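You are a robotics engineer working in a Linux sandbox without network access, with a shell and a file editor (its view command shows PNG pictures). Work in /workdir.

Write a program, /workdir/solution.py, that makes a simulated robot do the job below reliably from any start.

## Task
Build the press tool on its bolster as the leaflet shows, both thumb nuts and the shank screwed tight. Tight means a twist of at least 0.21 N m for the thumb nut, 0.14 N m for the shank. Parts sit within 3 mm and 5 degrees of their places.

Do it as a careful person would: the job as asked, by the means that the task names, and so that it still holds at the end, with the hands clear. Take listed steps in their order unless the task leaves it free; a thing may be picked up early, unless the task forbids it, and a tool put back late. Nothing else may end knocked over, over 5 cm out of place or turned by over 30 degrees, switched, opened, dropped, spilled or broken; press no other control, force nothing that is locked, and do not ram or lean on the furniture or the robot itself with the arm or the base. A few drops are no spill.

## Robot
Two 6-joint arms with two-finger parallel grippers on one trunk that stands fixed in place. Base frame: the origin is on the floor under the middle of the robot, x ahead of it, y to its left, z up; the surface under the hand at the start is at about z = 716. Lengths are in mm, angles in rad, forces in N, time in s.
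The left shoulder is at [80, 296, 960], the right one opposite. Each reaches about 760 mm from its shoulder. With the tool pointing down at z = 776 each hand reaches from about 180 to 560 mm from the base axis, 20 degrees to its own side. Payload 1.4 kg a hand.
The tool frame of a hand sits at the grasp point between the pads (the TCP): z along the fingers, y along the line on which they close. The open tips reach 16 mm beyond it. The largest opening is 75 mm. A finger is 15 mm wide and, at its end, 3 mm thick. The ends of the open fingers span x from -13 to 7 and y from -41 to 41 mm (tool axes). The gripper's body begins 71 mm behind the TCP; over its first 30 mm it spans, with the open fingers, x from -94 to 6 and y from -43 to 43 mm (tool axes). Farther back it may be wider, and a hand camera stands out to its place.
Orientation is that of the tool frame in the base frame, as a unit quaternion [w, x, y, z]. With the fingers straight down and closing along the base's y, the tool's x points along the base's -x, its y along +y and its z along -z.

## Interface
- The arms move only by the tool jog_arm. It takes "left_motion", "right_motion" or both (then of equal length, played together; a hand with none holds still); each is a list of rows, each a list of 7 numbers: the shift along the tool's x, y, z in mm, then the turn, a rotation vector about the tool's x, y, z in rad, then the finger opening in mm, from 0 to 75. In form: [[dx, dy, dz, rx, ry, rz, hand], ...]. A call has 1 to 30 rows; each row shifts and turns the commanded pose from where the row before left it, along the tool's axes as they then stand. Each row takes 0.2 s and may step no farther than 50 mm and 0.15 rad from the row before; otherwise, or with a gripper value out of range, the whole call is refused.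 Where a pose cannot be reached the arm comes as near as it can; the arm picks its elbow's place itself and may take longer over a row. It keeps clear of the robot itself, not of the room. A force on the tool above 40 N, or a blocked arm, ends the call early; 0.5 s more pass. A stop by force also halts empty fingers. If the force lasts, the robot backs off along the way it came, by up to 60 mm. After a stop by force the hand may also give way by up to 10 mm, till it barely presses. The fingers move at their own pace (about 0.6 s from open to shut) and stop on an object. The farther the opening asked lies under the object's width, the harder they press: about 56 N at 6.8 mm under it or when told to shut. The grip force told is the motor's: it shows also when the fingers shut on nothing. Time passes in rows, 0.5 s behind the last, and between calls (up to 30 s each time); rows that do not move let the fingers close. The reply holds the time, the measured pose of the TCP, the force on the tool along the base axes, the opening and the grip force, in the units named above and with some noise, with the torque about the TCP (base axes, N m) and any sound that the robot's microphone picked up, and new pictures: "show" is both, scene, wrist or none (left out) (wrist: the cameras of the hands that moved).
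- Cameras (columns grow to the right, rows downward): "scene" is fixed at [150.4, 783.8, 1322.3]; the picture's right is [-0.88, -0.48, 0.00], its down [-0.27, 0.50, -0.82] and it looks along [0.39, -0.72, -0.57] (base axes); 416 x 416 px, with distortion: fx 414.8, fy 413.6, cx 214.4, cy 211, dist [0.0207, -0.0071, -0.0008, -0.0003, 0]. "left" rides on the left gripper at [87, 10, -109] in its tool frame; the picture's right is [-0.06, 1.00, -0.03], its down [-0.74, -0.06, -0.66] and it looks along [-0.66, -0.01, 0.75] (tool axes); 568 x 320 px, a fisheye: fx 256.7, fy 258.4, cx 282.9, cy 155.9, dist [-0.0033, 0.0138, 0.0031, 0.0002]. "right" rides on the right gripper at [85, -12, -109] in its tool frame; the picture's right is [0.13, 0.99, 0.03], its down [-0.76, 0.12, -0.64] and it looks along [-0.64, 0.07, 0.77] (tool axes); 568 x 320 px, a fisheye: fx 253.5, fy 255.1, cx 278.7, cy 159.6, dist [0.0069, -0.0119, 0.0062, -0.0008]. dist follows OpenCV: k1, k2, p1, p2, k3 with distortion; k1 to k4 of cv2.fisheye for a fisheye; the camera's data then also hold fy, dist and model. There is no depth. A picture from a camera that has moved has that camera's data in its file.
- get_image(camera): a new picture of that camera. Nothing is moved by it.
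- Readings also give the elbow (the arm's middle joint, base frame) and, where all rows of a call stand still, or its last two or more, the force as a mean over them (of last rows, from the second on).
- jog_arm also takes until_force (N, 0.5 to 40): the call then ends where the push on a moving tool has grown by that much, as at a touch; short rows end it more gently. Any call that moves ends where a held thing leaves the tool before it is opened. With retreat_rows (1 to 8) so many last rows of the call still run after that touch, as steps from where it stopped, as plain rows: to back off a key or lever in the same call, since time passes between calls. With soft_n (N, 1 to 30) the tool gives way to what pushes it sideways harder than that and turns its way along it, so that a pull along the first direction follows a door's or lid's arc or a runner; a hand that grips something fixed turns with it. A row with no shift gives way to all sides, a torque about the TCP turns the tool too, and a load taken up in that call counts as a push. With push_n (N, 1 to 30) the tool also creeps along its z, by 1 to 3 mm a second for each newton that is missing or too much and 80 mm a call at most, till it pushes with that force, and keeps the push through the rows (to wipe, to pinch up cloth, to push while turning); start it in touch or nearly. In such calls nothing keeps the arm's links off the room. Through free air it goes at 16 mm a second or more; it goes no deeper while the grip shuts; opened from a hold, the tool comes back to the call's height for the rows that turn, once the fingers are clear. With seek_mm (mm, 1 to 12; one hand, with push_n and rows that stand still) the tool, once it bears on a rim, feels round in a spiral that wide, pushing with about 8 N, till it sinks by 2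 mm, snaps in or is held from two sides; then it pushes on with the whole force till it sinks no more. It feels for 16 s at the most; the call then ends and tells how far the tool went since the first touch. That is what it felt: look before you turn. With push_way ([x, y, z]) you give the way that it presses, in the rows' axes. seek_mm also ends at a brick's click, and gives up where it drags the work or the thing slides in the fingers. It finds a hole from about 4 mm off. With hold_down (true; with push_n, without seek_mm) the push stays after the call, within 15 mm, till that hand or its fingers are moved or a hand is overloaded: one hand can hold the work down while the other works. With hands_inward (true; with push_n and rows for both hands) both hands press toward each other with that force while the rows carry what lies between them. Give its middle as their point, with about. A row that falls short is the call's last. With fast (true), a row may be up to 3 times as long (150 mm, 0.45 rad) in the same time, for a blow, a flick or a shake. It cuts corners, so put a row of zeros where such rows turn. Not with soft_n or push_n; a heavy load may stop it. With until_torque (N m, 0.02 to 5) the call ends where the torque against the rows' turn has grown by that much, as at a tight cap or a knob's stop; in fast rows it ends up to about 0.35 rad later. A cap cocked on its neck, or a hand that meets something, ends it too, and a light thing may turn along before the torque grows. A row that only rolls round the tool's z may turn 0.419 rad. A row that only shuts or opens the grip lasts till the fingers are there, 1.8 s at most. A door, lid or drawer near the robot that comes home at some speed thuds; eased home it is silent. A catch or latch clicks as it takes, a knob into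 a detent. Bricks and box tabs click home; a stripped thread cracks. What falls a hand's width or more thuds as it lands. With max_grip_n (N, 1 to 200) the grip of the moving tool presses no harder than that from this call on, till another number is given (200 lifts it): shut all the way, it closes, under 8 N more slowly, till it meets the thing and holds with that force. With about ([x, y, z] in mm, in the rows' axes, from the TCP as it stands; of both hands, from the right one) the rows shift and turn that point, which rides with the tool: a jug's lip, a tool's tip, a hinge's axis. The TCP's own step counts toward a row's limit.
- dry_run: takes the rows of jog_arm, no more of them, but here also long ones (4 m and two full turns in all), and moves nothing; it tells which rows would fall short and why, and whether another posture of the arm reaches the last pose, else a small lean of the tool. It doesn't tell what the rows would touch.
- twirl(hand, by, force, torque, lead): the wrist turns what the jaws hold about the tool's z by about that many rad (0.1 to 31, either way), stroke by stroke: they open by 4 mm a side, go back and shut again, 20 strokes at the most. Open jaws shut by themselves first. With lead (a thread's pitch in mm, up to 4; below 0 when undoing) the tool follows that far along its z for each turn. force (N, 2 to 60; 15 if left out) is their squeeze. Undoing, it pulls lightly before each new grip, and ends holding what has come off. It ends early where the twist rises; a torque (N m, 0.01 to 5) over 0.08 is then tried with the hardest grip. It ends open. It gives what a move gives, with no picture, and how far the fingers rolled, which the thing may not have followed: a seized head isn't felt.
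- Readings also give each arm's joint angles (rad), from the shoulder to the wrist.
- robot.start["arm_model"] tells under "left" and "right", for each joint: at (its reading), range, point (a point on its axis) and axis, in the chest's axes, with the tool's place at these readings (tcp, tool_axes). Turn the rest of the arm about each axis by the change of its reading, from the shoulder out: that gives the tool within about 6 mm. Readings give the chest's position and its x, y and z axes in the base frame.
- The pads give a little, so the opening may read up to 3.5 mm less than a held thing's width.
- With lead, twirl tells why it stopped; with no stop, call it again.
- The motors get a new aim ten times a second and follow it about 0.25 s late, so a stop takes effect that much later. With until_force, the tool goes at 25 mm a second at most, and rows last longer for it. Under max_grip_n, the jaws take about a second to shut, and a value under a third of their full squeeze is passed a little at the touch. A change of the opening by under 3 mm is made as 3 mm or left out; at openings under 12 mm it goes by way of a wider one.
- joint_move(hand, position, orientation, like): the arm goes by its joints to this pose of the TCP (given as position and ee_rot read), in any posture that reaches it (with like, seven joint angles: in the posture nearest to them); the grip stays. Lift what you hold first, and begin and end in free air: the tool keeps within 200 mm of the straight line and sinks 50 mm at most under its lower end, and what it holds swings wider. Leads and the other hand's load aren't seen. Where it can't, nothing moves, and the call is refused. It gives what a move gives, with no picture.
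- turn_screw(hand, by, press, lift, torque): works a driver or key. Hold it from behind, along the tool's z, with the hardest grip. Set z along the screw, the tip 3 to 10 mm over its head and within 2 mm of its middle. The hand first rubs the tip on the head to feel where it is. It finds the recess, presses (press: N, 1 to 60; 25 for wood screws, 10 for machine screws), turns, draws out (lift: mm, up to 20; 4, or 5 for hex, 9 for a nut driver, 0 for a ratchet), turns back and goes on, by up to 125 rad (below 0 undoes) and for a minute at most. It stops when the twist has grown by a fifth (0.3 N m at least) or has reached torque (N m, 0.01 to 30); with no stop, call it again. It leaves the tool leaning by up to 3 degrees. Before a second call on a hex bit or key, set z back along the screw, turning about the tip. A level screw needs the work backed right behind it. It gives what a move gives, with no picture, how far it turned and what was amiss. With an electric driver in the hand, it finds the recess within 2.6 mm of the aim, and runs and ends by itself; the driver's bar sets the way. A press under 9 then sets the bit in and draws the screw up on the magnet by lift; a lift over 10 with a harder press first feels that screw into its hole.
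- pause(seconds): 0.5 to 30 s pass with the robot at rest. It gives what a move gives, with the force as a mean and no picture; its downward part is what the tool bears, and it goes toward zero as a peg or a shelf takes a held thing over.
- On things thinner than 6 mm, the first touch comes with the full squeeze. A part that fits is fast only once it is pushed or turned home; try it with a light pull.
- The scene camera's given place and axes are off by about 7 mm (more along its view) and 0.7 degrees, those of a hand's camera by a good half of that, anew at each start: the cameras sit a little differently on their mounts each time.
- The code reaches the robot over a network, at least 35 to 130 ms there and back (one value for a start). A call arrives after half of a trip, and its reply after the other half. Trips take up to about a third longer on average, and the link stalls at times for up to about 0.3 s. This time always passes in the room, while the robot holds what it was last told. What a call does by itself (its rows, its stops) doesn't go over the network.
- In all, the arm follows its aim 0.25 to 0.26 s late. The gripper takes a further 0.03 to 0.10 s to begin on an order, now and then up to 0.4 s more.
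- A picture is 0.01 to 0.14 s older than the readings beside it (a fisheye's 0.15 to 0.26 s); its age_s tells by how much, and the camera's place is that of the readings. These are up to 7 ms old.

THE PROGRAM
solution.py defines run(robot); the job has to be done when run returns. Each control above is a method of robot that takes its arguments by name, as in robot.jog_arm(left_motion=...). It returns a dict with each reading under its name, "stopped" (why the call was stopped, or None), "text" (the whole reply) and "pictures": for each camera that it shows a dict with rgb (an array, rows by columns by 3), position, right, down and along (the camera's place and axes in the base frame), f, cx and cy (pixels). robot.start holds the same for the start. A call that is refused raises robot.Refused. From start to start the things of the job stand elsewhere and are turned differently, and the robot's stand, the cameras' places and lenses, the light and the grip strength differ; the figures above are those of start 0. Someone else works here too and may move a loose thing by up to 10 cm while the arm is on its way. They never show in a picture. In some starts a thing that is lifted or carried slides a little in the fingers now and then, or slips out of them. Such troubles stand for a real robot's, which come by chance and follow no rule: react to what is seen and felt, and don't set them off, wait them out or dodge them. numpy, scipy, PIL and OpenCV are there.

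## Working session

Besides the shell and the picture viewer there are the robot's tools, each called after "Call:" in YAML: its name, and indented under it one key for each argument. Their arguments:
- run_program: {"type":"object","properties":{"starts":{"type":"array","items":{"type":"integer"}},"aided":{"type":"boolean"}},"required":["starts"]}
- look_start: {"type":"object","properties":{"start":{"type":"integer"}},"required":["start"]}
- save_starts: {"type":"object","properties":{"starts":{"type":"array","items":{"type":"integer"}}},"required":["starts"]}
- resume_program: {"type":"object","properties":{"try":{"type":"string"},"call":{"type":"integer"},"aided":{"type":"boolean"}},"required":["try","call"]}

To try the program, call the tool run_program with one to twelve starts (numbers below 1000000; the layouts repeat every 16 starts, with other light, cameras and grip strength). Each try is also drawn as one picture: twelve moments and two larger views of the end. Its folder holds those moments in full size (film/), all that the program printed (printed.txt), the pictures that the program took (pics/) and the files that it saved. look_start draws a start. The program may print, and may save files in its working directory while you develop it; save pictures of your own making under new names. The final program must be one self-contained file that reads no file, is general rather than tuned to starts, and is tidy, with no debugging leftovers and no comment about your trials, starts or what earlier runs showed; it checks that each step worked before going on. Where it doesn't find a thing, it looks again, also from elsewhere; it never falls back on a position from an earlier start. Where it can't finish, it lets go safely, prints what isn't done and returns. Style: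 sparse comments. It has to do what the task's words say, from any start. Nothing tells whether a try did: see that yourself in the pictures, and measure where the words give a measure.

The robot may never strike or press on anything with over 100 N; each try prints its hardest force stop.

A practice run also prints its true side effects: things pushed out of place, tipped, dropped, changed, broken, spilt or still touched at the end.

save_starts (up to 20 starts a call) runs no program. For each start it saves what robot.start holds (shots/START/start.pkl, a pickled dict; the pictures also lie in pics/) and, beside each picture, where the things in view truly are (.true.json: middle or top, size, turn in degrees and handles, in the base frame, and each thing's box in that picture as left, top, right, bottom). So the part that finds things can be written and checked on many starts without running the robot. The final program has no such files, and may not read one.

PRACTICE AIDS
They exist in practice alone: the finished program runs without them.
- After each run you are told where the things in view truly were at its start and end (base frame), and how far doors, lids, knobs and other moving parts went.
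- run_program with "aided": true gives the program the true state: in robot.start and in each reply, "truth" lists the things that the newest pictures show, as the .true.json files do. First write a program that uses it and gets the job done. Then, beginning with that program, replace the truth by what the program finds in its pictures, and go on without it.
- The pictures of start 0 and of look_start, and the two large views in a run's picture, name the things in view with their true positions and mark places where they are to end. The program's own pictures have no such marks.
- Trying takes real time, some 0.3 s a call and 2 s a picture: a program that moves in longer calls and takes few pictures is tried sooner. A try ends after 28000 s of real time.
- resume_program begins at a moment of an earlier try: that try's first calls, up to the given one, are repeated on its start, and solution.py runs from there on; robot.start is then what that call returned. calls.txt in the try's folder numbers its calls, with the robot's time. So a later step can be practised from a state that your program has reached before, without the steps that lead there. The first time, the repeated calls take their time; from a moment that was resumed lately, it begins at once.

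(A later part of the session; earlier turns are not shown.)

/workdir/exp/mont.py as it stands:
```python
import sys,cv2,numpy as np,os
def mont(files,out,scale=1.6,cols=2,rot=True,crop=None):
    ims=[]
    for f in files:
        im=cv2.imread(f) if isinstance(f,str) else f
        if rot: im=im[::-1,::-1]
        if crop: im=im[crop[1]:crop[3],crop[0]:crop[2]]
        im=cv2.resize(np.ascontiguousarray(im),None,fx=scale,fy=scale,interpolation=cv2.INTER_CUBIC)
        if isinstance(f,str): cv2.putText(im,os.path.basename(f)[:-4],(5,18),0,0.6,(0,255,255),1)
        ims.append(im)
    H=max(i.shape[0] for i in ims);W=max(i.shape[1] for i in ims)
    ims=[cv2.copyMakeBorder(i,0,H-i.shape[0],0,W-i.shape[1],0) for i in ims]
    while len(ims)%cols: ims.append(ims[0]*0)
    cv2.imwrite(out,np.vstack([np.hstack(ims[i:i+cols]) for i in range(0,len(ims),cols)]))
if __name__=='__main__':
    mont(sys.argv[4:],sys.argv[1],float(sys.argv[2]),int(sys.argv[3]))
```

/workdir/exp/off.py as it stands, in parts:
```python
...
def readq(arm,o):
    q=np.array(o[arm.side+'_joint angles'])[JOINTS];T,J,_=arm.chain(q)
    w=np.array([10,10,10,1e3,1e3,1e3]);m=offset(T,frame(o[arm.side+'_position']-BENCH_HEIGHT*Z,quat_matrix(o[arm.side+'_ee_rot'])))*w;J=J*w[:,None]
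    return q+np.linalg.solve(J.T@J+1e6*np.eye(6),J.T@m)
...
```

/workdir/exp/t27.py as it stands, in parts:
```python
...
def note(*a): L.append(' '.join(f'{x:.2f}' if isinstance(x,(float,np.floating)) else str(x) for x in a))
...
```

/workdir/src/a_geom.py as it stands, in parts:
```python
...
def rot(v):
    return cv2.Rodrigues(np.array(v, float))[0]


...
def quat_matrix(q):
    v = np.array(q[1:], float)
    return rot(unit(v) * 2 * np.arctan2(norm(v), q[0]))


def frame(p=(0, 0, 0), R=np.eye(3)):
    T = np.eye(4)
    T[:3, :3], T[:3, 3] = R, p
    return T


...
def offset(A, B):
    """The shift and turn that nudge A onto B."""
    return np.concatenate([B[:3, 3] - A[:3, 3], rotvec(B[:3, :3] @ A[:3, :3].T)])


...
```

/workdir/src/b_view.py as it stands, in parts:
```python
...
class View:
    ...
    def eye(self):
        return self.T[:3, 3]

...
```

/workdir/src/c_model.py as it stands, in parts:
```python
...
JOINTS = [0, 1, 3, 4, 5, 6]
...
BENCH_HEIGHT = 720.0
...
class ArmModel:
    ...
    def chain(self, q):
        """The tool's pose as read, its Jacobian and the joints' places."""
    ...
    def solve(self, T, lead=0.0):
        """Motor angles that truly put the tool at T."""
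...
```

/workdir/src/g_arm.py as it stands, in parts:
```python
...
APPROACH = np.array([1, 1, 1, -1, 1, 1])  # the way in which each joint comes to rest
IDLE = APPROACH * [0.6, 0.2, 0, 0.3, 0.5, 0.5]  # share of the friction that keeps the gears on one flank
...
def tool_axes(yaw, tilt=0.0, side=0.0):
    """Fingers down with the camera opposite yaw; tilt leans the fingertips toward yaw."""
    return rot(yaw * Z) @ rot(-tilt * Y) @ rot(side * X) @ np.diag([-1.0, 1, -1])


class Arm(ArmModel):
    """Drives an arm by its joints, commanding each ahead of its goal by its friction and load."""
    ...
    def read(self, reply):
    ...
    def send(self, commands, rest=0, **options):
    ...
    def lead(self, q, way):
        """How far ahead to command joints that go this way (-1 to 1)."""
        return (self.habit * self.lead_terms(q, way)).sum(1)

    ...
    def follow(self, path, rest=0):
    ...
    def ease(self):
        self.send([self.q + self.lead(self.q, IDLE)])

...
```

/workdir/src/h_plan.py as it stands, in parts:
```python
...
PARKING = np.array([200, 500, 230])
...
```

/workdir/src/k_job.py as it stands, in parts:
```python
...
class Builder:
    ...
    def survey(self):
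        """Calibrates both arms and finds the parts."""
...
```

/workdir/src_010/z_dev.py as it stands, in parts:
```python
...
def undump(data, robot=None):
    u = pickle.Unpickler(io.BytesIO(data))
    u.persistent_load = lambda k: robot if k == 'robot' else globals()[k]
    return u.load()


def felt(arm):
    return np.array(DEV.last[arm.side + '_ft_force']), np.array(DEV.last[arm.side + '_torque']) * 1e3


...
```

```bash
cd /workdir && cat src/i_hand.py src/k_job.py src/z_dev.py; sed -n 158,176p src/b_view.py; sed -n 1,36p src/c_model.py
```

```text
# ---------------------------------------------------------------- handling a part

SLIDES = np.arange(-8, 8.1, 0.5)
AIMS = corners(*[np.arange(-4, 4.1, 0.2)] * 2, [0]).reshape(41, 41, 3)
WIGGLE = np.array([12, 20, 16, 22, 22, 18]) * 1e-3
STEEL = 77e-6  # N / mm^3


class Lost(Trouble):
    """A part is not where it was thought to be."""

    def __init__(self, part):
        super().__init__(f"the {part.name} is not where it was")
        self.part = part


class Hold:
    """A part in an arm's fingers. It may slide and pitch between the pads, so it is watched."""

    def __init__(self, bench, arm, part, shot):
        self.bench, self.arm, self.part = bench, arm, part
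        G = inv(shot.tool) @ part.T
        self.anchor = frame(G[:3, 3] * [1, 0, 1], tool_axes(0, np.arctan2(-G[0, 2], -G[2, 2])).T)
        self.lever = norm((carry(self.anchor, part.shape.skin) - PAD)[:, ::2]).max()
        self.pitches = np.arange(-int(0.5 * self.lever), int(0.5 * self.lever) + 1) * 0.5 / self.lever
        self.belief = 0.0
        arm.held, arm.load = part, STEEL * part.shape.volume
        self.track(shot)

    def track(self, shot):
        part, others = self.part, [p for p in self.bench.parts if p is not self.part]
        part.put(shot.tool @ self.anchor)
        points, tangents = part.rims(shot, others)
        pad = frame(carry(shot.tool, PAD), rot((heading(shot.tool[:3, 1]) - np.pi / 2) * Z))
        plain = shot.without_edges([p.outline(shot, others) for p in others if p.gap_to(part) < 40])
        turns = [nudged(np.eye(4), turn=pitch * shot.tool[:3, 1], about=pad[:3, 3]) for pitch in self.pitches]
        self.belief = 0.5 * self.belief + np.array(
            [plain.agreement(carry(T, points), tangents @ T[:3, :3].T, np.outer(SLIDES, pad[:3, 0])) for T in turns])
        odds = self.belief - np.log1p((SLIDES / 1.0) ** 2) - 1.5 * np.log1p((self.pitches[:, None] / 0.02) ** 2)
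        i, j = np.unravel_index(odds.argmax(), odds.shape)
        part.put(frame(SLIDES[j] * pad[:3, 0]) @ turns[i] @ part.T)
        if part.shape.round:
            fit = fit_pose([part], [shot], others, [0.15, 0.2, 0, 0.004, 0.002, 0], pad, (1.5, 1.2))
        else:
            fit = fit_pose([part], [shot], others, [1, 0.4, 1, 0.006, 0.015, 0.008], pad)
        self.arm.grasp = inv(shot.tool) @ part.T
        note("  track", SLIDES[j], round(self.pitches[i] * 1e3), fit[0][:6] * [1, 1, 1, 1e3, 1e3, 1e3], fit[2])

    def foot(self, seat):
        """Where the part is against its seat."""
        return (self.arm.pose @ self.arm.grasp)[:3, 3] - seat.T[:3, 3]

    def tool(self, seat, shift):
        return nudged(seat.T @ self.spin, shift) @ inv(self.arm.grasp)

    def sight(self, seat, afresh=False):
        shot = self.arm.shoot()
        self.part.put(shot.tool @ self.arm.grasp)
        self.bench.register(shot, 1.0 if afresh else 1.5)
        self.part.put(shot.tool @ self.arm.grasp)
        share = self.bench.align(shot, seat.body, WOBBLE) if seat.body else 1
        self.track(shot)
        dump("sight", (shot, self.bench.parts, self.part, seat))
        if share < 0.3:
            raise Lost(seat.body[0])

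    def put(self, stop):
        arm, seat = self.arm, stop.seat
        foot, top = self.foot(seat), max(seat.mouths, default=0)
        engaged = norm(foot[:2]) < 3.5 and foot[2] < top - 1.5
        wanted = inv(seat.T) @ arm.pose if engaged else stop.tool
        across = (wanted @ arm.grasp)[:3, 1]
        self.spin = frame(R=rot((heading(across) - np.pi / 2 if self.part.shape.round else np.pi * (across[1] < 0)) * Z))
        if not engaged:
            withdraw(arm, 30)
            travel(self.bench, arm, self.tool(seat, (top + 14) * Z))
            self.sight(seat, afresh=True)
        for mouth in seat.mouths:
            if self.foot(seat)[2] > mouth - 1.5:
                self.enter(seat, mouth)
        if not seat.mouths:
            arm.reach(self.tool(seat, 4 * Z), (3, 3, 2.5))
        self.lower(seat, stop.lift, seat.force)
        if not seat.mouths:
            self.part.put(nudged(seat.T, self.foot(seat) * [1, 1, 0]))
        else:
            self.part.put(nudged(seat.T, max(0, self.foot(seat)[2]) * Z))
        release(arm, min(stop.opening, self.part.shape.width + 12))

    def enter(self, seat, mouth):
        """Pecks at the likeliest spot that is left until the part drops into the opening."""
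        sight = (self.arm.pose @ (self.arm.mount - self.arm.grasp))[:3, 3]
        spread = [0.8 + 0.6 * min(norm(sight[:2]) / sight[2], 2), 0.9, 1]
        odds = (1 + norm(AIMS @ rot(heading(sight) * Z) / spread) ** 2) ** -2
        for attempt in range(30):
            aim = AIMS.reshape(-1, 3)[blur(odds, 2.5).argmax()]
            self.arm.reach(self.tool(seat, aim + mouth * Z), (2, 2, 2), above=6, tries=4)
            self.sight(seat)
            self.arm.reach(self.tool(seat, aim + mouth * Z), (0.5, 0.5, 3.5), above=5.5, tries=4,
                           turn=0.03 if self.part.shape.round else 0.004)
            self.arm.dip(self.foot(seat)[2] - mouth, 4)
            foot = self.foot(seat) - mouth * Z
            note("PECK", self.part.name, attempt, aim[:2], foot)
            if foot[2] < -5:
                return
            if (foot[2] < -1.8 or norm(foot[:2]) < 0.8 and attempt % 3 == 0) and self.lower(seat, mouth - 6, min(seat.force, 16)) < mouth - 4.5:
                return
            self.touched(foot[2] + 0.2)
            odds *= 1 - 0.75 * np.exp(-(norm(AIMS - foot * [1, 1, 0]) / 0.9) ** 2)
        raise Trouble(f"the {self.part.name} does not go in")

    def touched(self, height):
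        """Corrects the part's depth in the fingers after it bore on something at this seeming height."""
        shift = frame(-0.6 * height * self.arm.pose[2, :3])
        self.anchor, self.arm.grasp = shift @ self.anchor, shift @ self.arm.grasp
        self.belief *= abs(height) < 0.7

    def lower(self, seat, goal, most):
        """Guides the part down to a height over its seat, pressing and wiggling where it sticks."""
        arm, force = self.arm, 0.0
        height = self.foot(seat)[2]
        while height > goal:
            path = arm.line(self.tool(seat, height * Z), self.tool(seat, max(goal - 2, height - (8 if force else 20)) * Z), 2.5)
            way = np.tanh((path[-1] - arm.solve(self.tool(seat, height * Z))) / 0.003)
            path += path[-1:] * (5 if force else 1)
            push = -force * arm.rates()[2] / STIFFNESS
            push /= max(1, abs(push).max() / 0.3)
            shake = [WIGGLE * np.sin(k * np.array([1.6, 1.9, 1.4, 1.5, 1.3, 1.7])) * (force > 0) for k in range(len(path))]
            arm.send([q + arm.lead(q, way) + push + s for q, s in zip(path, shake[::-1])])
            before, height = height, self.foot(seat)[2]
            note("  lower", force, self.foot(seat), offset(seat.T @ self.spin, arm.pose @ arm.grasp)[3:] * 1e3, felt(arm)[0])
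            if before - height < (1.5 if force else 4):
                if force >= most or force and height < goal + 1.2:
                    break
                force = min(force + 6, most)
        return height


def look(bench, arm):
    return bench.register(arm.shoot())


def travel(bench, arm, T):
    arm.sync()
    arm.bias[:] = 0
    arm.follow(route(bench, arm, arm.solve(T)))
    arm.ease()


def withdraw(arm, height):
    arm.follow([raised(arm, arm.q, arm.pose[2, 3] + z) for z in np.linspace(4, height, int(height / 7) + 1)], 1)


def release(arm, opening):
    part, arm.load = arm.held, 0.0
    arm.ease()
    arm.grip(opening)
    arm.held, arm.grasp = None, np.eye(4)
    withdraw(arm, 14 + max(0, part.skin[:, 2].max() - carry(arm.pose, TIP * Z)[2]))


def confirm(bench, part, shot, radius):
    """Updates a part's place from a close picture, or raises Lost."""
    before = part.T
    share = bench.settle(bench.group(part), [shot], radius)
    evidence = bench.evidence(part, [shot])
    note("  confirm", offset(before, part.T)[[0, 1, 5]] * [1, 1, 1e3], share, evidence)
    dump("confirm", (shot, bench.parts, part))
    if evidence is not None and evidence < 0.08:
        raise Lost(part)


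def pick(bench, part, stop):
    arm = stop.arm
    part.put(stop.seat.T)
    hover = (14 + max(0, part.solids[0].points[:, 2].max() - carry(part.T @ stop.tool, TIP * Z)[2])) * Z
    arm.opening = stop.opening
    travel(bench, arm, nudged(part.T @ stop.tool, hover))
    confirm(bench, part, look(bench, arm), 4)
    T = part.T @ stop.tool
    arm.reach(nudged(T, hover - 4 * Z), (2.5, 2.5, 5), tries=3, turn=0.03)
    arm.follow(arm.line(nudged(T, hover - 4 * Z), nudged(T, 5 * Z), 6))
    arm.reach(T, (1.4, 1.4, 1.0), turn=0.03)
    arm.grip(0)
    note("GRIP", part.name, arm.gap - part.shape.width, offset(T, arm.pose)[:3])
    if not -2.5 < arm.gap - part.shape.width < 1.2:
        arm.grip(max(arm.gap + 8, stop.opening))
        withdraw(arm, hover[2])
        raise Lost(part)
    shot = look(bench, arm)
    hold = Hold(bench, arm, part, shot)
    dump("grip", (shot, bench.parts, part))
    return hold


# ---------------------------------------------------------------- the job

# Tool poses of the left hand for the survey: x, y, z, yaw, tilt, side lean. The right hand mirrors them.
SURVEY = [(250, 420, 165, 0.3, -0.5, 0), (260, 230, 165, -0.2, -0.5, 0.15), (270, 40, 155, -0.1, -0.45, -0.1),
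          (390, 0, 155, -1.4, -0.05, 0.1), (470, 70, 155, 0.4, 0, -0.1), (400, 170, 180, -0.4, -0.2, 0),
          (390, 330, 155, 0.9, -0.2, 0.2), (270, 560, 160, 1.0, -0.3, 0), (380, 480, 165, 0, -0.2, -0.1),
          (480, 520, 160, 0.7, 0.2, 0), (510, 400, 155, -0.7, -0.05, 0), (520, 220, 155, 0.1, 0.1, 0.1),
          (470, 50, 160, -0.5, 0.15, 0), (380, 120, 160, 0.8, 0, 0)]

# The leaflet's steps: places along the bolster, level of the seat, levels of the openings, free slide, push.
Step = namedtuple("Step", "name places level mouths slack force")
STEPS = [Step("dowel", (-DOWEL_X, DOWEL_X), 4, [22], 0, 30),
         Step("die plate", (0,), 22, [62], 0, 18),
         Step("spacer", (-DOWEL_X, DOWEL_X), 36, [62], 12, 12),
         Step("stripper plate", (0,), 46, [62], 0, 18),
         Step("pillar", (-PILLAR_X, PILLAR_X), 4, [22], 0, 30),
         Step("spring", (-PILLAR_X, PILLAR_X), 22, [104], 20, 6),
         Step("bush", (-PILLAR_X, PILLAR_X), 66, [104], 15, 18),
         Step("punch plate", (0,), 70, [104, 90], 0, 18),
         Step("thin punch", (-PUNCH_X, PUNCH_X), 46, [84], 15, 12),
         Step("thick punch", (0,), 46, [84], 15, 12),
         Step("head plate", (0,), 94, [118], 0, 18)]


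class Builder:
    def __init__(self, robot):
        self.arms = [Arm(robot, side) for side in ("left", "right")]
        self.bench, self.active = None, None

    def parked(self, arm):
        return frame(PARKING * [1, arm.sign, 1], tool_axes(0.9 * arm.sign))

    def use(self, arm):
        """Parks the other arm, so that only one is over the bench at a time."""
        if self.active not in (arm, None):
            travel(self.bench, self.active, self.parked(self.active))
        self.active = arm

    def survey_poses(self, arm):
        poses = [frame([x, arm.sign * y, z], tool_axes(arm.sign * yaw, tilt, arm.sign * side))
                 for x, y, z, yaw, tilt, side in SURVEY]
        return [T for T in poses if arm.leeway(arm.postures(T)) > 0.03]

    def survey(self):
        """Calibrates both arms and finds the parts."""
        self.arms[1].follow([self.arms[1].solve(self.parked(self.arms[1]))])
        shots = []
        for arm in self.arms:
            taken, fingers = [], []
            for n, T in enumerate(self.survey_poses(arm)):
                arm.opening = 0
                arm.follow([arm.solve(T)], 2)
                taken.append((arm.picture(), arm, arm.q, arm.command - arm.q, 0))
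                if n in (1, 5):
                    fingers.append((taken[-1][0], 0))
                    for gap in (75, 35):
                        arm.grip(gap)
                        fingers.append((arm.picture(), arm.gap))
            arm.follow([arm.solve(self.parked(arm))])
            arm.fit_mount(fingers)
            shots += [Shot(*state) for state in taken]
        self.bench = Bench(shots)
        self.bench.find(shots)
        self.bench.built = self.bench.named("bolster")
        note("SURVEY", self.bench.size, self.bench.missing())
        dump("survey", (self, shots))

    def height_left(self, arm, part, seat):
        """Looks how far a part that was let go still stands above its seat."""
        bench, shot = self.bench, look(self.bench, arm)
        bench.settle(seat.body, [shot], 2)
        expected = (part.T - seat.T)[2, 3]
        part.put(nudged(seat.T, expected * Z))
        plain = shot.without_edges([p.outline(shot, bench.parts) for p in seat.body])
        heights = np.arange(-2, max(seat.mouths) + 1.5, 0.5)
        merits = -1.5 * np.log1p(((heights - expected) / 1.5) ** 2)
        for k, height in enumerate(heights):
            part.put(nudged(seat.T, height * Z))
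            merits[k] += plain.agreement(*part.rims(shot, bench.parts), np.zeros((1, 3)))[0]
        height = heights[merits.argmax()]
        part.put(nudged(seat.T, height * Z))
        note("SEEN", part.name, expected, height, max(merits), max(merits[abs(heights - height) > 2.5]), bench.evidence(part, [shot]))
        dump("seen", (shot, bench.parts, part, seat))
        return height

    def install(self, step, x):
        bench, size = self.bench, self.bench.size
        goal = Seat(frame(np.array([x, 0, step.level]) * size), list(bench.built),
                    [(mouth - step.level) * size for mouth in step.mouths], step.slack, step.force)
        for _ in range(6):
            part = min((p for p in bench.named(step.name) if p not in bench.built), key=lambda p: norm(p.T[:3, 3] - goal.T[:3, 3]))
            note("PLAN", step.name, x, part.centre)
            start, _ = plan(bench, self.arms, part, goal)
            self.use(start.arm)
            hold = pick(bench, part, start)
            _, stop = plan(bench, self.arms, part, goal)
            hold.put(stop)
            if stop.seat is goal and self.height_left(start.arm, part, goal) < 1.6:
                part.put(goal.T)
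                bench.built.append(part)
                return
        raise Trouble(f"the {step.name} is not in its place")

    def build(self):
        if self.bench is None:
            self.survey()
        for step, x in [(step, x) for step in STEPS for x in step.places][len(self.bench.built) - 1:]:
            dump("state_" + step.name, self)
            self.install(step, x)
        dump("state_end", self)
        self.use(None)


def run(robot):
    Builder(robot).build()
# ---------------------------------------------------------------- development only
import pickle, sys, types, io, base64, zlib, time, traceback
np.set_printoptions(precision=1, suppress=True, linewidth=200)
DEV = types.SimpleNamespace(calls=0, time=0.0, log=None, replies=[], pics=0)


def note(*a):
    if DEV.log is None:
        DEV.log = open('log.txt', 'w')
    print(f'[{DEV.calls} {DEV.time:.0f}]', *(f'{x:.2f}' if isinstance(x, (float, np.floating)) else x for x in a), file=DEV.log, flush=True)


class Spy:
    def __init__(self, robot):
        self._r, self.start, self.Refused = robot, robot.start, robot.Refused

    def __getattr__(self, name):
        def call(**k):
            DEV.calls += 1
            o = getattr(self._r, name)(**k)
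            DEV.time = o.get('time', DEV.time)
            DEV.last = o if 'left_position' in o else DEV.last
            DEV.replies.append((DEV.calls, name, k, {a: b for a, b in o.items() if a != 'pictures'}))
            odd = [l for l in o['text'].splitlines() if not l.startswith(('time:', 'left_', 'right_', 'chest', 'left joints allow', 'right joints allow'))]
            if name != 'get_image' and (odd or o.get('stopped')):
                note('!!', name, o.get('stopped'), odd)
            return o
        return call


class Dumper(pickle.Pickler):
    def persistent_id(self, obj):
        if isinstance(obj, Spy):
            return 'robot'
        if isinstance(obj, type) and globals().get(obj.__name__) is obj and obj.__module__ == Solid.__module__:
            return obj.__name__

    def reducer_override(self, obj):
        if isinstance(obj, View):
            d = {k: v for k, v in obj.__dict__.items() if k not in ('open_pixels', 'colours', 'grain', 'rgb')}
            white = obj.arm.white if hasattr(obj, 'arm') else 1
            d['_png'] = cv2.imencode('.png', (obj.rgb * white).round().clip(0, 255).astype(np.uint8))[1].tobytes(), white
            return object.__new__, (type(obj),), d
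        return NotImplemented


def _view_state(self, d):
    png, white = d.pop('_png', (None, None))
    self.__dict__.update(d)
    if png is not None:
        self.rgb = (cv2.imdecode(np.frombuffer(png, np.uint8), 1) / white).astype(np.float32)


View.__setstate__ = _view_state


def dump(name, obj):
    with open(f'{DEV.calls:04d}_{name.replace(" ", "_")}.pkl', 'wb') as f:
        Dumper(f, 4).dump(obj)


def undump(data, robot=None):
    u = pickle.Unpickler(io.BytesIO(data))
    u.persistent_load = lambda k: robot if k == 'robot' else globals()[k]
    return u.load()


def felt(arm):
    return np.array(DEV.last[arm.side + '_ft_force']), np.array(DEV.last[arm.side + '_torque']) * 1e3


final_run = globals().get('run')


def run(robot):
    robot, t = Spy(robot), time.time()
    DEV.last = robot.start
    try:
        (globals().get('experiment') or final_run)(robot)
    except Exception:
        note(traceback.format_exc())
        print("EXC", traceback.format_exc().splitlines()[-1])
    finally:
        note('END wall', time.time() - t)
        pickle.dump(DEV.replies, open('replies.pkl', 'wb'))
                pixels, normals = view.normals(points, tangents)
                miss, trust = view.edges(pixels, normals, reach)
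                moved = view.pixels(np.array([model(x + d) for d in np.diag(spread * 1e-3)]))
                slopes.append(((moved - pixels) * normals).sum(-1).T / (spread * 1e-3))
                misses.append(miss)
                trusts.append(trust)
        if not slopes:
            return x, inv(prior), 0.0
        J, miss, trust = np.vstack(slopes), np.concatenate(misses), np.concatenate(trusts)
        step = 0 * x
        for width in np.linspace(reach, 0.3 * reach, 5):
            weight = 2 * trust / (1 + ((miss - J @ step) / width) ** 2) ** 2
            information = (J.T * weight) @ J + prior
            step = solve(information, (J.T * weight) @ miss - prior @ x)
        x = x + step
        share = np.mean(np.minimum(2 * trust, 1) * (abs(miss - J @ step) < 0.8))
    return x, inv(information), share


# ---------------------------------------------------------------- the arm's model

JOINTS = [0, 1, 3, 4, 5, 6]
MIDWAY = np.array([0, 0.5, 1.5, 1.1, 1.57, 0])
FRICTION = np.array([7, 28, 17, 13, 14, 14]) * 1e-3  # how far a joint trails its command
STIFFNESS = np.array([80, 80, 80, 10, 10, 10]) * 1e3  # N mm / rad
BENCH_HEIGHT = 720.0
TIP = 15.5
WRIST = np.array([-44, 0, -166.3])
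SHOULDER_OFFSET, UPPER_ARM, FOREARM, WRIST_LINK, STRAIGHT_ELBOW = 20.0, 264.0, 252.2, 74.0, 0.24

# Rows: joint offset, give under weight, give under drive, gear error, slack, base pose, flange pose, stretch.
ERROR_MEAN = 1e-3 * np.array([[0, 10, 0, 0, 0, 0], [0, 0, 1, 6.9, 3.2, 0], [-0.4, -1.9, -0.8, -1.1, -1.1, -1.1],
                              [0, 12, 7, 4, 3.5, -2], [2.2, 0, 0, 2.3, 2, 2.1], [0, 0, -3e3, 0, -17, 0],
                              [0, 0, 0, 1.4, -2.9, 0], [-7, 0, 0, 0, 0, 0]])
ERROR_SPREAD = 1e-3 * np.array([[25, 20, 20, 50, 35, 50], [0.1, 1.5, 2.5, 3, 2.5, 0.1], [0.3] * 6, [3, 8, 8, 6, 5, 2],
                                [0.6] * 6, [10e3, 8e3, 12e3, 10, 10, 1], [3e3, 3e3, 5e3, 8, 8, 8], [16, 2, 2, 3, 4, 2]])

# A finger's outline as its camera sees it, with y counted from the pad.
FINGER_OUTLINE = np.array([[-40.8, 0, -34.3], [-8.3, 0, 14.5], [4.8, 0, 15.1], [7.3, 1.85, 12.0],
                           [7.3, 6.6, -14.8], [6.9, 19.2, -44.0], [8.5, 22.8, -57.3]])
FINGER = [[(x, y, TIP) for x in (-8.5, 6) for y in (0, 2.5)] + [(x, y, -15) for x in (-28, 7) for y in (0, 7)],
          [(x, y, -15) for x in (-28, 7) for y in (0, 7)]
          + [(7, 20, -44), (-48, 14, -44), *corners((-62, 8), (0, 23), (-58, -71))],
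          corners((-94, -60), (0, 12), (-58, -71))]
FINGERS = {side: [Solid(np.array(points) * [1, side, 1]) for points in FINGER] for side in (1, -1)}


def camera_pose(picture):
    return frame(picture["position"], rot(rotvec(np.array([picture[k] for k in ("right", "down", "along")]).T)))


class ArmModel:
    """Where the tool is read to be, and where it truly is, for given motor angles."""

    def __init__(self, side, start):
```

```bash
cd /workdir && cat lg sm sq; cat exp/res.py; cat exp/off.py | head -70; grep -n "reach [3-6]" runs/011_start7/log.txt | head -20
```

```text
#!/bin/bash
/workdir/sq < /workdir/runs/$1/log.txt
#!/bin/bash
# summary of a run: sm 011 3 5 ...
r=$1; shift
for s in "$@"; do echo -n "== $s"; ./lg ${r}_start$s/ | grep -E "PECK|SEEN|GRIP|!!|TROUBLE|TIGHT" | sed -e 's/ plate//; s/thin punch/thin/; s/thick punch/thick/; s/thumb nut/nut/; s/^\[\([0-9]*\) [0-9]*\]/\1/' | awk -v from=${FROM:-0} '$1>=from{ if ($2=="GRIP") printf "\n%s %s g%s z%s",$1,$3,$4,$7; else if ($2=="PECK") printf " P%s %s %s",$7,$8,$9; else if ($2=="SEEN") printf " S %s %s m%s/%s e%s",$4,$5,$6,$7,$8; else printf " %s",$0}'; echo; done
#!/bin/bash
sed -e 's/  */ /g; s/\[ /[/g; s/ \]/]/g; s/\. / /g; s/\.\]/]/g; s/-0\([] ]\)/0\1/g'
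def experiment(robot):
    job=undump(STATE,robot)
    for arm in job.arms: arm.read(robot.start)
    job.build()
# offline helpers: load sources, build calibrated surveys
import pickle,glob,sys,time,json,os
sys.path.insert(0,'/workdir/exp')
from mont import mont
for f in sorted(glob.glob('/workdir/src/[a-z]_*.py')): exec(compile(open(f).read(),f,'exec'))
np.set_printoptions(precision=2,suppress=True,linewidth=200)
def readq(arm,o):
    q=np.array(o[arm.side+'_joint angles'])[JOINTS];T,J,_=arm.chain(q)
    w=np.array([10,10,10,1e3,1e3,1e3]);m=offset(T,frame(o[arm.side+'_position']-BENCH_HEIGHT*Z,quat_matrix(o[arm.side+'_ee_rot'])))*w;J=J*w[:,None]
    return q+np.linalg.solve(J.T@J+1e6*np.eye(6),J.T@m)
def load_survey(s,fresh=False):
    fn=f'/workdir/exp/cache/s{s}.pkl'
    if os.path.exists(fn) and not fresh: return pickle.load(open(fn,'rb'))
    log=pickle.load(open(f'/workdir/runs/006_start{s}/log.pkl','rb'));st=log[0][2];shots=[];arms=[]
    for h in('left','right'):
        arm=ArmModel(h,st);V=[];arms.append(arm)
        for n,k,o in log:
            if 'left_position' in o: last=o
            if n=='get_image' and k['camera']==h: V.append((o['pictures'][h],last))
        assert arm.fit_mount([(V[i][0],V[i][1][h+'_finger_gap']) for i in(2,3,7,8,9)])
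        for p,o in V:
            if o[h+'_finger_gap']<5:
                q=readq(arm,o);shots.append(Shot(p,arm,q,o['qc'][h]-q,0))
    marks=calibrate(shots)
    os.makedirs('/workdir/exp/cache',exist_ok=True)
    r=(arms,shots,marks,st['truth']);pickle.dump(r,open(fn,'wb'));return r
def u8(a,g=1.): return (255*(np.clip(a,0,255)/255)**g).astype(np.uint8)[...,::-1].copy()
def note(*a): pass
def mosaic(shots,b,step=1.6,z=8):
    xs=np.arange(110,860,step);ys=np.arange(-680,680,step);g=corners(xs,ys,[z]).reshape(len(xs),len(ys),3);t=0;n=1e-9
    for v in shots:
        px=v.pixels(g);r=v.eye-g;w=v.sample(px,v.open_pixels).clip(0,1).round()*(r[...,2]/norm(r))**8*(200/norm(r))**2
        t=t+w[...,None]*v.sample(px);n=n+w[...,None]
    im=u8(t/n,0.8)
    P=lambda p:((p[:,[1,0]]-[ys[0],xs[0]])/step).round().astype(np.int32)
    for p in b.parts:
        cv2.polylines(im,[cv2.convexHull(P(p.skin+4*unit(p.skin-p.centre)))],True,(255,0,255),1)
    cv2.polylines(im,[cv2.convexHull(P(b.leaflet.points))],True,(0,255,255),1)
    for c in cv2.findContours((b.margin>0).astype(np.uint8),cv2.RETR_LIST,cv2.CHAIN_APPROX_NONE)[0]:
        cv2.polylines(im,[P(CELLS[c[:,0,1],c[:,0,0]])],True,(255,255,0),1)
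    return im
def overlay(v,parts,k=3,centre=None,r=60,cols=None,size=None):
    im=cv2.resize(u8(v.rgb,0.8),None,fx=k,fy=k,interpolation=cv2.INTER_CUBIC)
    for i,p in enumerate(parts):
        for u in (v.pixels(p.outline(v,parts)[0])+.5)*k-.5:
            if np.isfinite(u).all(): cv2.circle(im,(int(round(u[0])),int(round(u[1]))),0 if k<4 else 1,(0,255,255) if cols is None else cols[i],-1)
    if centre is not None:
        c=(v.pixels(centre)+.5)*k;im=cv2.getRectSubPix(im,(int(2*r*k),int(2*r*k)),(round(c[0])+.5,round(c[1])+.5))
    return im
def crops(shots,p,n=4,mm=45,size=260,parts=()):
    p=np.array(p,float);out=[]
    for v in nearest_views(shots,p,n):
        r=mm*256/norm(v.eye-p);out.append(cv2.resize(overlay(v,list(parts),size/2/r,p,r),(size,size)))
    return out
def renew(parts,size):
    shapes={n:Shape(k,size) for n,k in KINDS.items()}
    for p in parts:
        p.shape=shapes[p.name];p.put(p.T)
def fit_dims(name,size,cases,reaches=(3,2,1.5,1.5,1.5),pose_sd=(2,2,1,.006,.006,.03),fixed=()):
    """cases: list of (views, part, others): each has its own 6-dof pose; dims shared; + edge bias px"""
    kind=KINDS[name];slots=[]
    for fi,field in enumerate(('blocks','rounds','bores')):
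        arr=np.array(getattr(kind,field),float)
        for i,r in enumerate(arr):
            for j in range(len(r)):
                if r[j]==0 or (fi>0 and j<2) or (fi==2 and j==3 and r[j]>0 and name in('bolster','rack')): continue
                lev=j>=len(r)-2
                key=('z',r[j]) if lev else (field,j,r[j])
                if key not in [k for k,_ in slots]: slots.append((key,[]))
                dict(slots)[key].append((field,i,j))
59:[82 137]     reach 3 [ 0.7  0.6 -1.6] [-0.1 -0.6 -0.2] 0.84
66:[86 145]     reach 3 [-0.8  0.8 -2.3] [ 0.2  0.  -0. ] 2.46
68:[87 147]     reach 4 [-1.1  0.3 -2.4] [ 0.1  0.1 -0. ] 2.57
70:[88 149]     reach 5 [-0.9  0.4 -2.3] [ 0.1  0.1 -0. ] 2.38
72:[89 151]     reach 6 [-0.9  0.6 -2.3] [ 0.1  0.1 -0. ] 2.40
89:[98 164]     reach 3 [-2.6  3.  -4.8] [ 0.5  0.7 -0.1] 3.23
91:[99 166]     reach 4 [ 0.2  1.4 -3.7] [ 0.   0.1 -0.1] 1.98
102:[103 172]     reach 3 [-2.3  3.3 -4.2] [ 0.2 -0.  -0.6] 8.22
104:[104 174]     reach 4 [-0.1  0.5  1.2] [-0.8 -0.7 -0.6] 1.68
130:[123 207]     reach 3 [-0.8 -1.   0.4] [-0.8  0.  -0.2] 1.32
132:[124 209]     reach 4 [-0.1 -0.4  0.6] [-0.5 -0.2 -0.3] 0.87
185:[158 268]     reach 3 [ 2.5 -0.9  1.3] [-0.2 -0.4 -0. ] 2.35
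187:[159 270]     reach 4 [ 2.6 -0.9  1.3] [-0.2 -0.4 -0. ] 2.37
189:[160 272]     reach 5 [ 2.5 -1.1  1.4] [-0.2 -0.4 -0. ] 2.48
191:[161 274]     reach 6 [ 2.5 -1.1  1.3] [-0.1 -0.4 -0.1] 2.38
215:[172 292]     reach 3 [ 0.2 -0.6 -0.6] [-0.1 -0.5 -0.3] 1.42
217:[173 294]     reach 4 [-0.  -0.3 -0.5] [ 0.1 -0.4 -0.3] 0.84
257:[200 344]     reach 3 [-3.7  3.8 -6.4] [ 0.4  0.3 -0.2] 4.18
259:[201 346]     reach 4 [-0.7  0.6  7.5] [-0.7 -0.5  0. ] 3.89
270:[205 353]     reach 3 [-4.4  5.5 -6.2] [ 0.4  0.1 -0.5] 14.19
```

```bash
cd /workdir && ./lg 011_start7 | sed -n 52,106p; ./lg 011_start7 | sed -n 172,192p
```

```text
[79 131] confirm [0 -0.1 -1] 0.92 0.30
[79 131] reach 0 [1.5 3.4 -7.7] [-0.1 -0.1 0.3] 2.16
[80 133] trim [-7 15 0 -13 0 6] left [1 -12 13 -12 0 -1]
[80 133] reach 1 [0.5 -2.1 2.8] [-0.5 -0.9 -0.3] 1.49
[81 135] trim [3 -6 0 -4 0 0] left [-1 2 1 6 1 0]
[81 135] reach 2 [-2.4 1.9 -2] [0.1 0.1 -0.1] 1.30
[82 137] trim [0 0 0 10 2 3] left [0 0 0 -3 4 -1]
[82 137] reach 3 [0.7 0.6 -1.6] [-0.1 -0.6 -0.2] 0.84
[83 139] reach 0 [-3.3 2.3 -12.4] [0.3 1 -0.1] 12.82
[84 141] trim [-3 24 0 0 -5 -5] left [1 13 -2 4 -3 -2]
[84 141] reach 1 [-3.1 -1.8 -5.8] [0.1 0.5 -0.1] 6.34
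[85 143] trim [6 12 0 0 0 5] left [1 11 0 0 0 2]
[85 143] reach 2 [-2 0.5 -5.5] [0.1 0.4 0] 5.69
[86 145] trim [0 11 0 0 -3 0] left [0 5 1 -1 2 0]
[86 145] reach 3 [-0.8 0.8 -2.3] [0.2 0 0] 2.46
[87 147] trim [0 5 0 0 2 0] left [0 5 1 0 0 0]
[87 147] reach 4 [-1.1 0.3 -2.4] [0.1 0.1 0] 2.57
[88 149] trim [0 5 0 0 0 2] left [0 5 -2 1 0 2]
[88 149] reach 5 [-0.9 0.4 -2.3] [0.1 0.1 0] 2.38
[89 151] trim [0 5 0 0 0 0] left [0 4 1 -1 0 0]
[89 151] reach 6 [-0.9 0.6 -2.3] [0.1 0.1 0] 2.40
[90 152] GRIP dowel -1.17 [1.1 -0.6 2.4]
[91 152] look 10 [0.1 0.3 0.1 0 0.2 -0.8]
[91 152] align 3 [-0.2 -0.2 -0.1 0.4 1 0.6] 0.95
[91 152] track 0.50 0 [0 0 0 -0.1 -0.1 0] 0.66
[91 152] way 3.17 [(array([543., 131., 4]), np.int64(0), -6, np.float64(0.0)), (array([441., -85., 4]), np.int64(0), -6, np.float64(1.17))]
[92 154] route 40.00 27.00
[95 158] look 12 [-0.4 0.8 -0.3 2.3 1.2 0.1]
[95 158] align 6 [-0.2 0.1 0 -1 -0.9 1.7] 0.99
[95 158] align 1 [0 0 0 0.2 0.3 -0.6] 0.98
[95 158] track 0.50 0 [0 0 0 -0.1 0 0] 0.85
[95 158] reach 0 [7.4 2.4 -13.1] [0.1 -0.4 0.8] 7.67
[96 160] trim [-11 0 52 -50 6 0] left [4 -5 7 -4 1 0]
[96 160] reach 1 [-1.9 -2.6 1.1] [-0.3 -0.4 -0.3] 1.82
[97 162] trim [8 0 0 -4 6 3] left [-1 1 9 -1 2 -1]
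[97 162] reach 2 [-0.6 2 -2.3] [0.1 0.2 -0.1] 1.56
[98 164] trim [0 4 0 6 3 0] left [0 4 8 8 -1 0]
[98 164] reach 3 [-2.6 3 -4.8] [0.5 0.7 -0.1] 3.23
[99 166] trim [0 7 0 14 -2 0] left [-1 5 2 2 2 -1]
[99 166] reach 4 [0.2 1.4 -3.7] [0 0.1 -0.1] 1.98
[100 166] look 12 [1 -0.3 1.3 -1.6 -0.4 -0.1]
[100 166] align 6 [-0.2 -0.2 -0.2 -0.1 0.2 0.6] 0.99
[100 166] align 1 [0 0 0 0 0.8 -0.7] 0.99
[100 166] track 0.50 0 [0 0 0 0.1 0 0] 0.79
[100 166] reach 0 [-0.9 1.7 -6.1] [0.3 0.3 -0.1] 4.35
[101 168] trim [0 10 0 6 0 10] left [0 -12 22 -8 1 3]
[101 168] reach 1 [-1 1.5 0.1] [-0.3 -0.2 -0.3] 3.67
[102 170] trim [0 0 0 7 0 0] left [0 2 17 -2 1 1]
[102 170] reach 2 [-1.7 2.7 -6.2] [0.3 0.2 -0.2] 6.73
[103 172] trim [0 9 0 11 0 8] left [0 -10 32 -6 1 -2]
[103 172] reach 3 [-2.3 3.3 -4.2] [0.2 0 -0.6] 8.22
[104 174] trim [0 5 0 15 0 0] left [0 -4 -2 4 -1 -1]
[104 174] reach 4 [-0.1 0.5 1.2] [-0.8 -0.7 -0.6] 1.68
[105 176] PECK dowel 0 [0 0] [-0.3 -0.5 -3.2]
[106 177] lower 0.00 [-0.5 0.4 12.2] [9 0.8 14.7] [7.1 -11.3 5.2]
[152 256] align 5 [0.1 0.3 -0.1 -0.1 1.6 3.5] 1.00
[152 256] confirm [0 0 0.8] 1.00 0.85
[152 256] reach 0 [1 -5 -6.1] [-0.1 -0.2 -0.4] 2.43
[153 258] trim [-9 13 0 -18 3 4] left [2 13 1 4 -1 4]
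[153 258] reach 1 [-2.9 3.8 -7.1] [0.3 0.9 0] 2.56
[154 260] trim [6 14 0 4 0 5] left [0 3 -1 4 -1 1]
[154 260] reach 2 [-1.1 0.3 -1.1] [0.1 0.3 0] 0.60
[155 262] reach 0 [4 -1.2 -2.5] [-0.1 -0.8 0] 3.97
[156 264] trim [0 6 0 -22 2 0] left [-2 0 -2 -7 4 -1]
[156 264] reach 1 [2.6 -1 1.5] [-0.2 -0.4 0] 2.51
[157 266] trim [0 0 0 -12 3 0] left [1 1 0 -11 3 0]
[157 266] reach 2 [2.7 -0.2 1.3] [-0.2 -0.4 0] 2.34
[158 268] trim [0 0 0 -11 0 0] left [-1 0 1 -12 0 -1]
[158 268] reach 3 [2.5 -0.9 1.3] [-0.2 -0.4 0] 2.35
[159 270] trim [0 0 0 -11 3 0] left [0 0 0 -11 2 0]
[159 270] reach 4 [2.6 -0.9 1.3] [-0.2 -0.4 0] 2.37
[160 272] trim [0 0 0 -12 3 0] left [0 -1 1 -12 3 0]
[160 272] reach 5 [2.5 -1.1 1.4] [-0.2 -0.4 0] 2.48
[161 274] trim [0 0 0 -12 4 0] left [0 1 -1 -11 3 1]
[161 274] reach 6 [2.5 -1.1 1.3] [-0.1 -0.4 -0.1] 2.38
[162 275] GRIP die plate -0.34 [-1.6 0.3 -1.1]
```

```bash
cd /workdir && cat > exp/t30.py <<'E'
from off import *
s=sys.argv[1];a,b=int(sys.argv[2]),int(sys.argv[3])
d=f'/workdir/runs/{s}/'
job,shots=undump(open(glob.glob(d+'*survey.pkl')[0],'rb').read())
R=pickle.load(open(d+'replies.pkl','rb'))
C={arm.side:[arm.home.copy(),arm.zero.copy()] for arm in job.arms}
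for n,name,k,o in R:
    if name!='jog_arm': continue
    for arm in job.arms:
        rows=k.get(arm.side+'_motion')
        if rows is None: continue
        T,qc=C[arm.side]
        for r in rows:
            T=T@frame(r[:3],rot(r[3:6]))
            for _ in range(4):
                A,J,_=arm.chain(qc);qc=qc+solve(J,offset(A,T))
        C[arm.side]=[T,qc]
        if a<=n<=b:
            q=readq(arm,o);qr=np.array(o[arm.side+'_joint angles'])[JOINTS]
            print(n,arm.side[0],len(rows),'q',q.round(3).tolist(),'lead',((qc-q)*1e3).round(),'fk',offset(arm.chain(qr)[0],frame(o[arm.side+'_position']-BENCH_HEIGHT*Z,quat_matrix(o[arm.side+'_ee_rot'])))[:3].round(1),o[arm.side+'_ft_force'])
E
cd exp; export OMP_NUM_THREADS=1; python t30.py 011_start7 80 106 | ../sq;  python t30.py 011_start7 153 162 | ../sq
```

```text
80 l 7 q [0.457, 1.007, 1.021, 1.059, 1.663, -1.782] lead [4 -14 10 -17 6 6] fk [0.2 0 0] [-0.3, 0.9, 0.2]
81 l 7 q [0.461, 0.999, 1.019, 1.049, 1.662, -1.782] lead [3 -5 -1 -2 7 6] fk [-0.2 0.2 -0.4] [3.5, -1.1, 0.2]
82 l 7 q [0.461, 0.999, 1.019, 1.062, 1.661, -1.778] lead [3 -7 -2 -10 10 5] fk [0.1 0.1 -0.4] [2.5, -0.6, 0.4]
83 l 6 q [0.459, 1.027, 1.096, 0.928, 1.667, -1.785] lead [-3 23 18 -17 10 -12] fk [0 0.2 -0.5] [0.9, -1.1, 2.7]
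84 l 7 q [0.455, 1.038, 1.098, 0.925, 1.665, -1.789] lead [4 6 -4 -4 5 4] fk [0.2 0.4 0.1] [-4.6, 3.9, 0.2]
85 l 7 q [0.46, 1.039, 1.098, 0.925, 1.664, -1.786] lead [4 7 -2 -8 8 7] fk [0.3 0.4 -0.2] [-6.5, 4.5, 0.1]
86 l 7 q [0.46, 1.045, 1.097, 0.925, 1.66, -1.785] lead [3 2 -1 -8 9 5] fk [-0.2 0.6 -0.5] [-3.9, 3.0, -0.1]
87 l 7 q [0.46, 1.045, 1.096, 0.925, 1.662, -1.785] lead [4 3 -2 -7 8 6] fk [-0.2 -0.3 0] [0.5, -0.6, 0.6]
88 l 7 q [0.46, 1.045, 1.098, 0.925, 1.662, -1.785] lead [3 4 -4 -7 8 8] fk [0 -0.5 -0.2] [-6.0, 3.1, 0.2]
89 l 7 q [0.46, 1.045, 1.096, 0.925, 1.662, -1.785] lead [3 3 -1 -8 8 6] fk [-0.1 0.4 -0.2] [-4.3, 3.1, 1.2]
90 l 1 q [0.461, 1.045, 1.096, 0.925, 1.664, -1.785] lead [3 3 -1 -8 6 6] fk [0.1 0.3 -0.2] [1.4, 0.4, 1.2]
92 l 6 q [0.46, 1.006, 1.052, 1.014, 1.669, -1.786] lead [5 -44 -14 9 12 10] fk [0 -0.4 -0.3] [1.2, 1.4, -4.3]
93 l 13 q [0.912, 1.176, 0.7, 1.196, 1.648, -1.838] lead [-4 12 33 -44 -4 -9] fk [-0.3 -0.4 -0.1] [-0.2, -0.9, 2.4]
94 l 1 q [0.915, 1.173, 0.681, 1.191, 1.649, -1.836] lead [1 -1 15 -3 7 4] fk [0.4 -0.1 0.3] [-5.9, 7.9, -1.3]
96 l 7 q [0.899, 1.178, 0.726, 1.145, 1.655, -1.835] lead [8 -10 3 -11 10 6] fk [-0.1 -0.2 0] [6.8, -8.0, -0.1]
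97 l 7 q [0.908, 1.177, 0.717, 1.143, 1.659, -1.831] lead [5 -4 6 -10 12 5] fk [0.2 0.2 -0.5] [2.0, -1.5, 0.5]
98 l 7 q [0.907, 1.177, 0.709, 1.141, 1.662, -1.831] lead [6 -1 5 -1 10 6] fk [0.1 0.5 -0.7] [5.3, -6.5, 1.3]
99 l 7 q [0.908, 1.179, 0.707, 1.153, 1.658, -1.831] lead [4 2 0 -6 12 5] fk [0 0.1 -0.7] [0.2, 0.7, -0.1]
101 l 7 q [0.908, 1.201, 0.686, 1.168, 1.658, -1.824] lead [5 -13 19 -15 11 9] fk [0.2 -0.1 0.2] [5.0, -5.2, 0.5]
102 l 7 q [0.908, 1.198, 0.668, 1.176, 1.657, -1.825] lead [5 -1 15 -10 11 8] fk [-0.1 0.2 -0.9] [-0.7, 1.8, 0.6]
103 l 7 q [0.907, 1.217, 0.637, 1.193, 1.656, -1.816] lead [5 -14 29 -14 11 5] fk [0.4 0.1 -0.5] [7.7, -8.5, 1.1]
104 l 7 q [0.908, 1.225, 0.639, 1.204, 1.657, -1.815] lead [5 -9 -5 -5 10 6] fk [0.1 0.2 -0.3] [-2.5, 4.3, -1.0]
105 l 6 q [0.908, 1.243, 0.64, 1.202, 1.654, -1.817] lead [4 38 8 9 -9 8] fk [0.2 -0.6 0.3] [-2.8, 3.2, 3.9]
106 l 3 q [0.907, 1.204, 0.726, 1.135, 1.661, -1.82] lead [-1 -1 57 -52 -2 -14] fk [-0.3 -0.5 -0.1] [7.1, -11.3, 5.2]
153 r 7 q [-0.196, 1.085, 1.011, 0.735, 1.668, 0.24] lead [5 11 -2 -2 6 10] fk [0.2 -0.3 0.4] [-9.6, 0.9, 1.7]
154 r 7 q [-0.19, 1.096, 1.011, 0.735, 1.669, 0.244] lead [4 7 -3 0 6 9] fk [-0.2 -0.1 -0.3] [-3.6, -0.4, 0.6]
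155 r 3 q [-0.193, 1.126, 1.033, 0.704, 1.667, 0.242] lead [-2 34 4 -15 -3 2] fk [0.2 0.2 0.1] [1.2, 0.5, 3.0]
156 r 9 q [-0.191, 1.132, 1.035, 0.689, 1.665, 0.243] lead [2 5 -5 -10 10 7] fk [-0.1 -0.6 -0.2] [-3.1, 0.2, 1.1]
157 r 7 q [-0.192, 1.131, 1.035, 0.688, 1.665, 0.243] lead [5 6 -3 -16 10 9] fk [-0.1 0.1 0] [6.8, -1.8, 1.8]
158 r 7 q [-0.191, 1.131, 1.035, 0.689, 1.665, 0.244] lead [3 5 -2 -18 7 7] fk [0.1 -0.5 0] [0.8, 0.0, 1.5]
159 r 7 q [-0.19, 1.131, 1.035, 0.689, 1.666, 0.244] lead [4 5 -3 -19 10 8] fk [0.2 -0.1 0] [1.3, -0.4, 1.8]
160 r 7 q [-0.19, 1.132, 1.034, 0.689, 1.666, 0.244] lead [4 4 -2 -21 11 8] fk [-0.5 0.2 -0.6] [-5.4, 1.5, 0.5]
161 r 7 q [-0.19, 1.131, 1.035, 0.688, 1.667, 0.244] lead [3 6 -4 -21 11 9] fk [0.1 0.1 0] [2.6, -0.2, 0.9]
162 r 1 q [-0.19, 1.132, 1.033, 0.686, 1.669, 0.245] lead [4 5 -2 -18 9 7] fk [-0.2 0 -0.4] [-3.8, 0.0, 0.8]
```

```bash
cd /workdir && cat build.py; cat > exp/e30.py <<'E'
def experiment(robot):
    arm=Arm(robot,'left');other=Arm(robot,'right')
    other.follow([other.solve(frame(PARKING*[1,-1,1],tool_axes(-0.9)))])
    arm.opening=0
    E=np.eye(6)
    q0=np.array([0.9,0.95,0.68,1.2,1.6,-1.8])
    def go():
        arm.follow([q0-0.05*APPROACH,q0],3);arm.ease()
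    def show(t,before): note(t,'dq',((arm.q-before)*1e3).round(),'lead',((arm.command-arm.q)*1e3).round(),felt(arm)[0])
    go()
    for k in range(6):
        b=arm.q;arm.send([arm.q+arm.lead(arm.q,IDLE)],6);show('still',b)
    for j,amp in((3,0.02),(1,0.035),(5,0.03),(4,0.02)):
        for n in(1,4):
            go()
            for k in range(6):
                b=arm.q;c=arm.command.copy();c[2]=(arm.q+arm.lead(arm.q,IDLE))[2];d=c.copy();d[j]=arm.q[j]+arm.lead(arm.q,0*IDLE)[j]+amp*(-1)**k
                arm.send(list(np.linspace(c,d,n+1)[1:]),2);show(f'J{j+1} {(-1)**k} n{n}',b)
E
python build.py exp/e30.py
```

```text
"""build.py [final | experiment.py [state.pkl]]"""
import sys, glob, re, base64, zlib
text = ''.join(open(f).read() for f in sorted(glob.glob('/workdir/src/[a-y]_*.py')))
if sys.argv[1:] == ['final']:
    text = re.sub(r'(?m)^ *(note|dump)\(.*\n', '', text).rstrip() + '\n'
else:
    text += '\n\n' + open('/workdir/src/z_dev.py').read()
    if len(sys.argv) > 2:
        text += f"\nSTATE = zlib.decompress(base64.b64decode({base64.b64encode(zlib.compress(open(sys.argv[2], 'rb').read()))!r}))\n"
    if len(sys.argv) > 1:
        text += '\n' + open(sys.argv[1]).read()
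compile(text, 'solution.py', 'exec')
open('/workdir/solution.py', 'w').write(text)
print(len(text.splitlines()), 'lines', len(text), 'bytes')
1777 lines 88202 bytes
```

Call:
run_program:
  starts: [7]

```text
start 7: the program ran to its end; ended at 117 s after 73 calls; force stops 0; side effects: none; picture: runs/012_start7/film.png
truly, at the start (base frame, mm): guide pillar middle [501.0, 272.0, 778.0], turned 118.0 degrees; long dowel middle [532.0, 174.0, 758.0], turned 23.0 degrees; brass spacer middle [298.0, 199.0, 730.0], turned 60.0 degrees; pillar spring middle [518.0, 370.0, 747.0], turned 20.0 degrees; bronze guide bush middle [571.0, 270.0, 737.0], turned -85.0 degrees; guide pillar middle [516.0, 223.0, 778.0], turned 12.0 degrees; long dowel middle [547.0, 125.0, 758.0], turned -173.0 degrees; brass spacer middle [367.0, 202.0, 730.0], turned -78.0 degrees; pillar spring middle [311.0, 76.0, 747.0], turned 14.0 degrees; bronze guide bush middle [283.0, -73.0, 737.0], turned 103.0 degrees; die plate middle [577.0, -410.0, 732.0], turned 155.0 degrees; stripper plate middle [366.0, -178.0, 730.0], turned -69.0 degrees; punch plate middle [548.0, -97.0, 749.0], turned 105.0 degrees; thin punch middle [299.0, 392.0, 749.0], turned 13.0 degrees; thick punch middle [321.0, -84.0, 749.0], turned 36.0 degrees; thin punch middle [505.0, 14.0, 749.0], turned 154.0 degrees
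truly, at the end (base frame, mm): long dowel middle [532.0, 174.0, 758.0], turned 23.0 degrees; brass spacer middle [298.0, 199.0, 730.0], turned 60.0 degrees; pillar spring middle [518.0, 370.0, 747.0], turned 20.0 degrees; bronze guide bush middle [571.0, 270.0, 737.0], turned -85.0 degrees; guide pillar middle [516.0, 223.0, 778.0], turned 12.0 degrees; long dowel middle [547.0, 125.0, 758.0], turned -173.0 degrees; brass spacer middle [367.0, 202.0, 730.0], turned -78.0 degrees; pillar spring middle [311.0, 76.0, 747.0], turned 14.0 degrees; bronze guide bush middle [283.0, -73.0, 737.0], turned 103.0 degrees; die plate middle [577.0, -410.0, 732.0], turned 155.0 degrees; stripper plate middle [366.0, -178.0, 730.0], turned -69.0 degrees; punch plate middle [548.0, -97.0, 749.0], turned 105.0 degrees; thin punch middle [299.0, 392.0, 749.0], turned 13.0 degrees; thick punch middle [321.0, -84.0, 749.0], turned 36.0 degrees; thin punch middle [505.0, 14.0, 749.0], turned 154.0 degrees; head plate middle [439.0, -334.0, 731.0], turned 117.0 degrees
```

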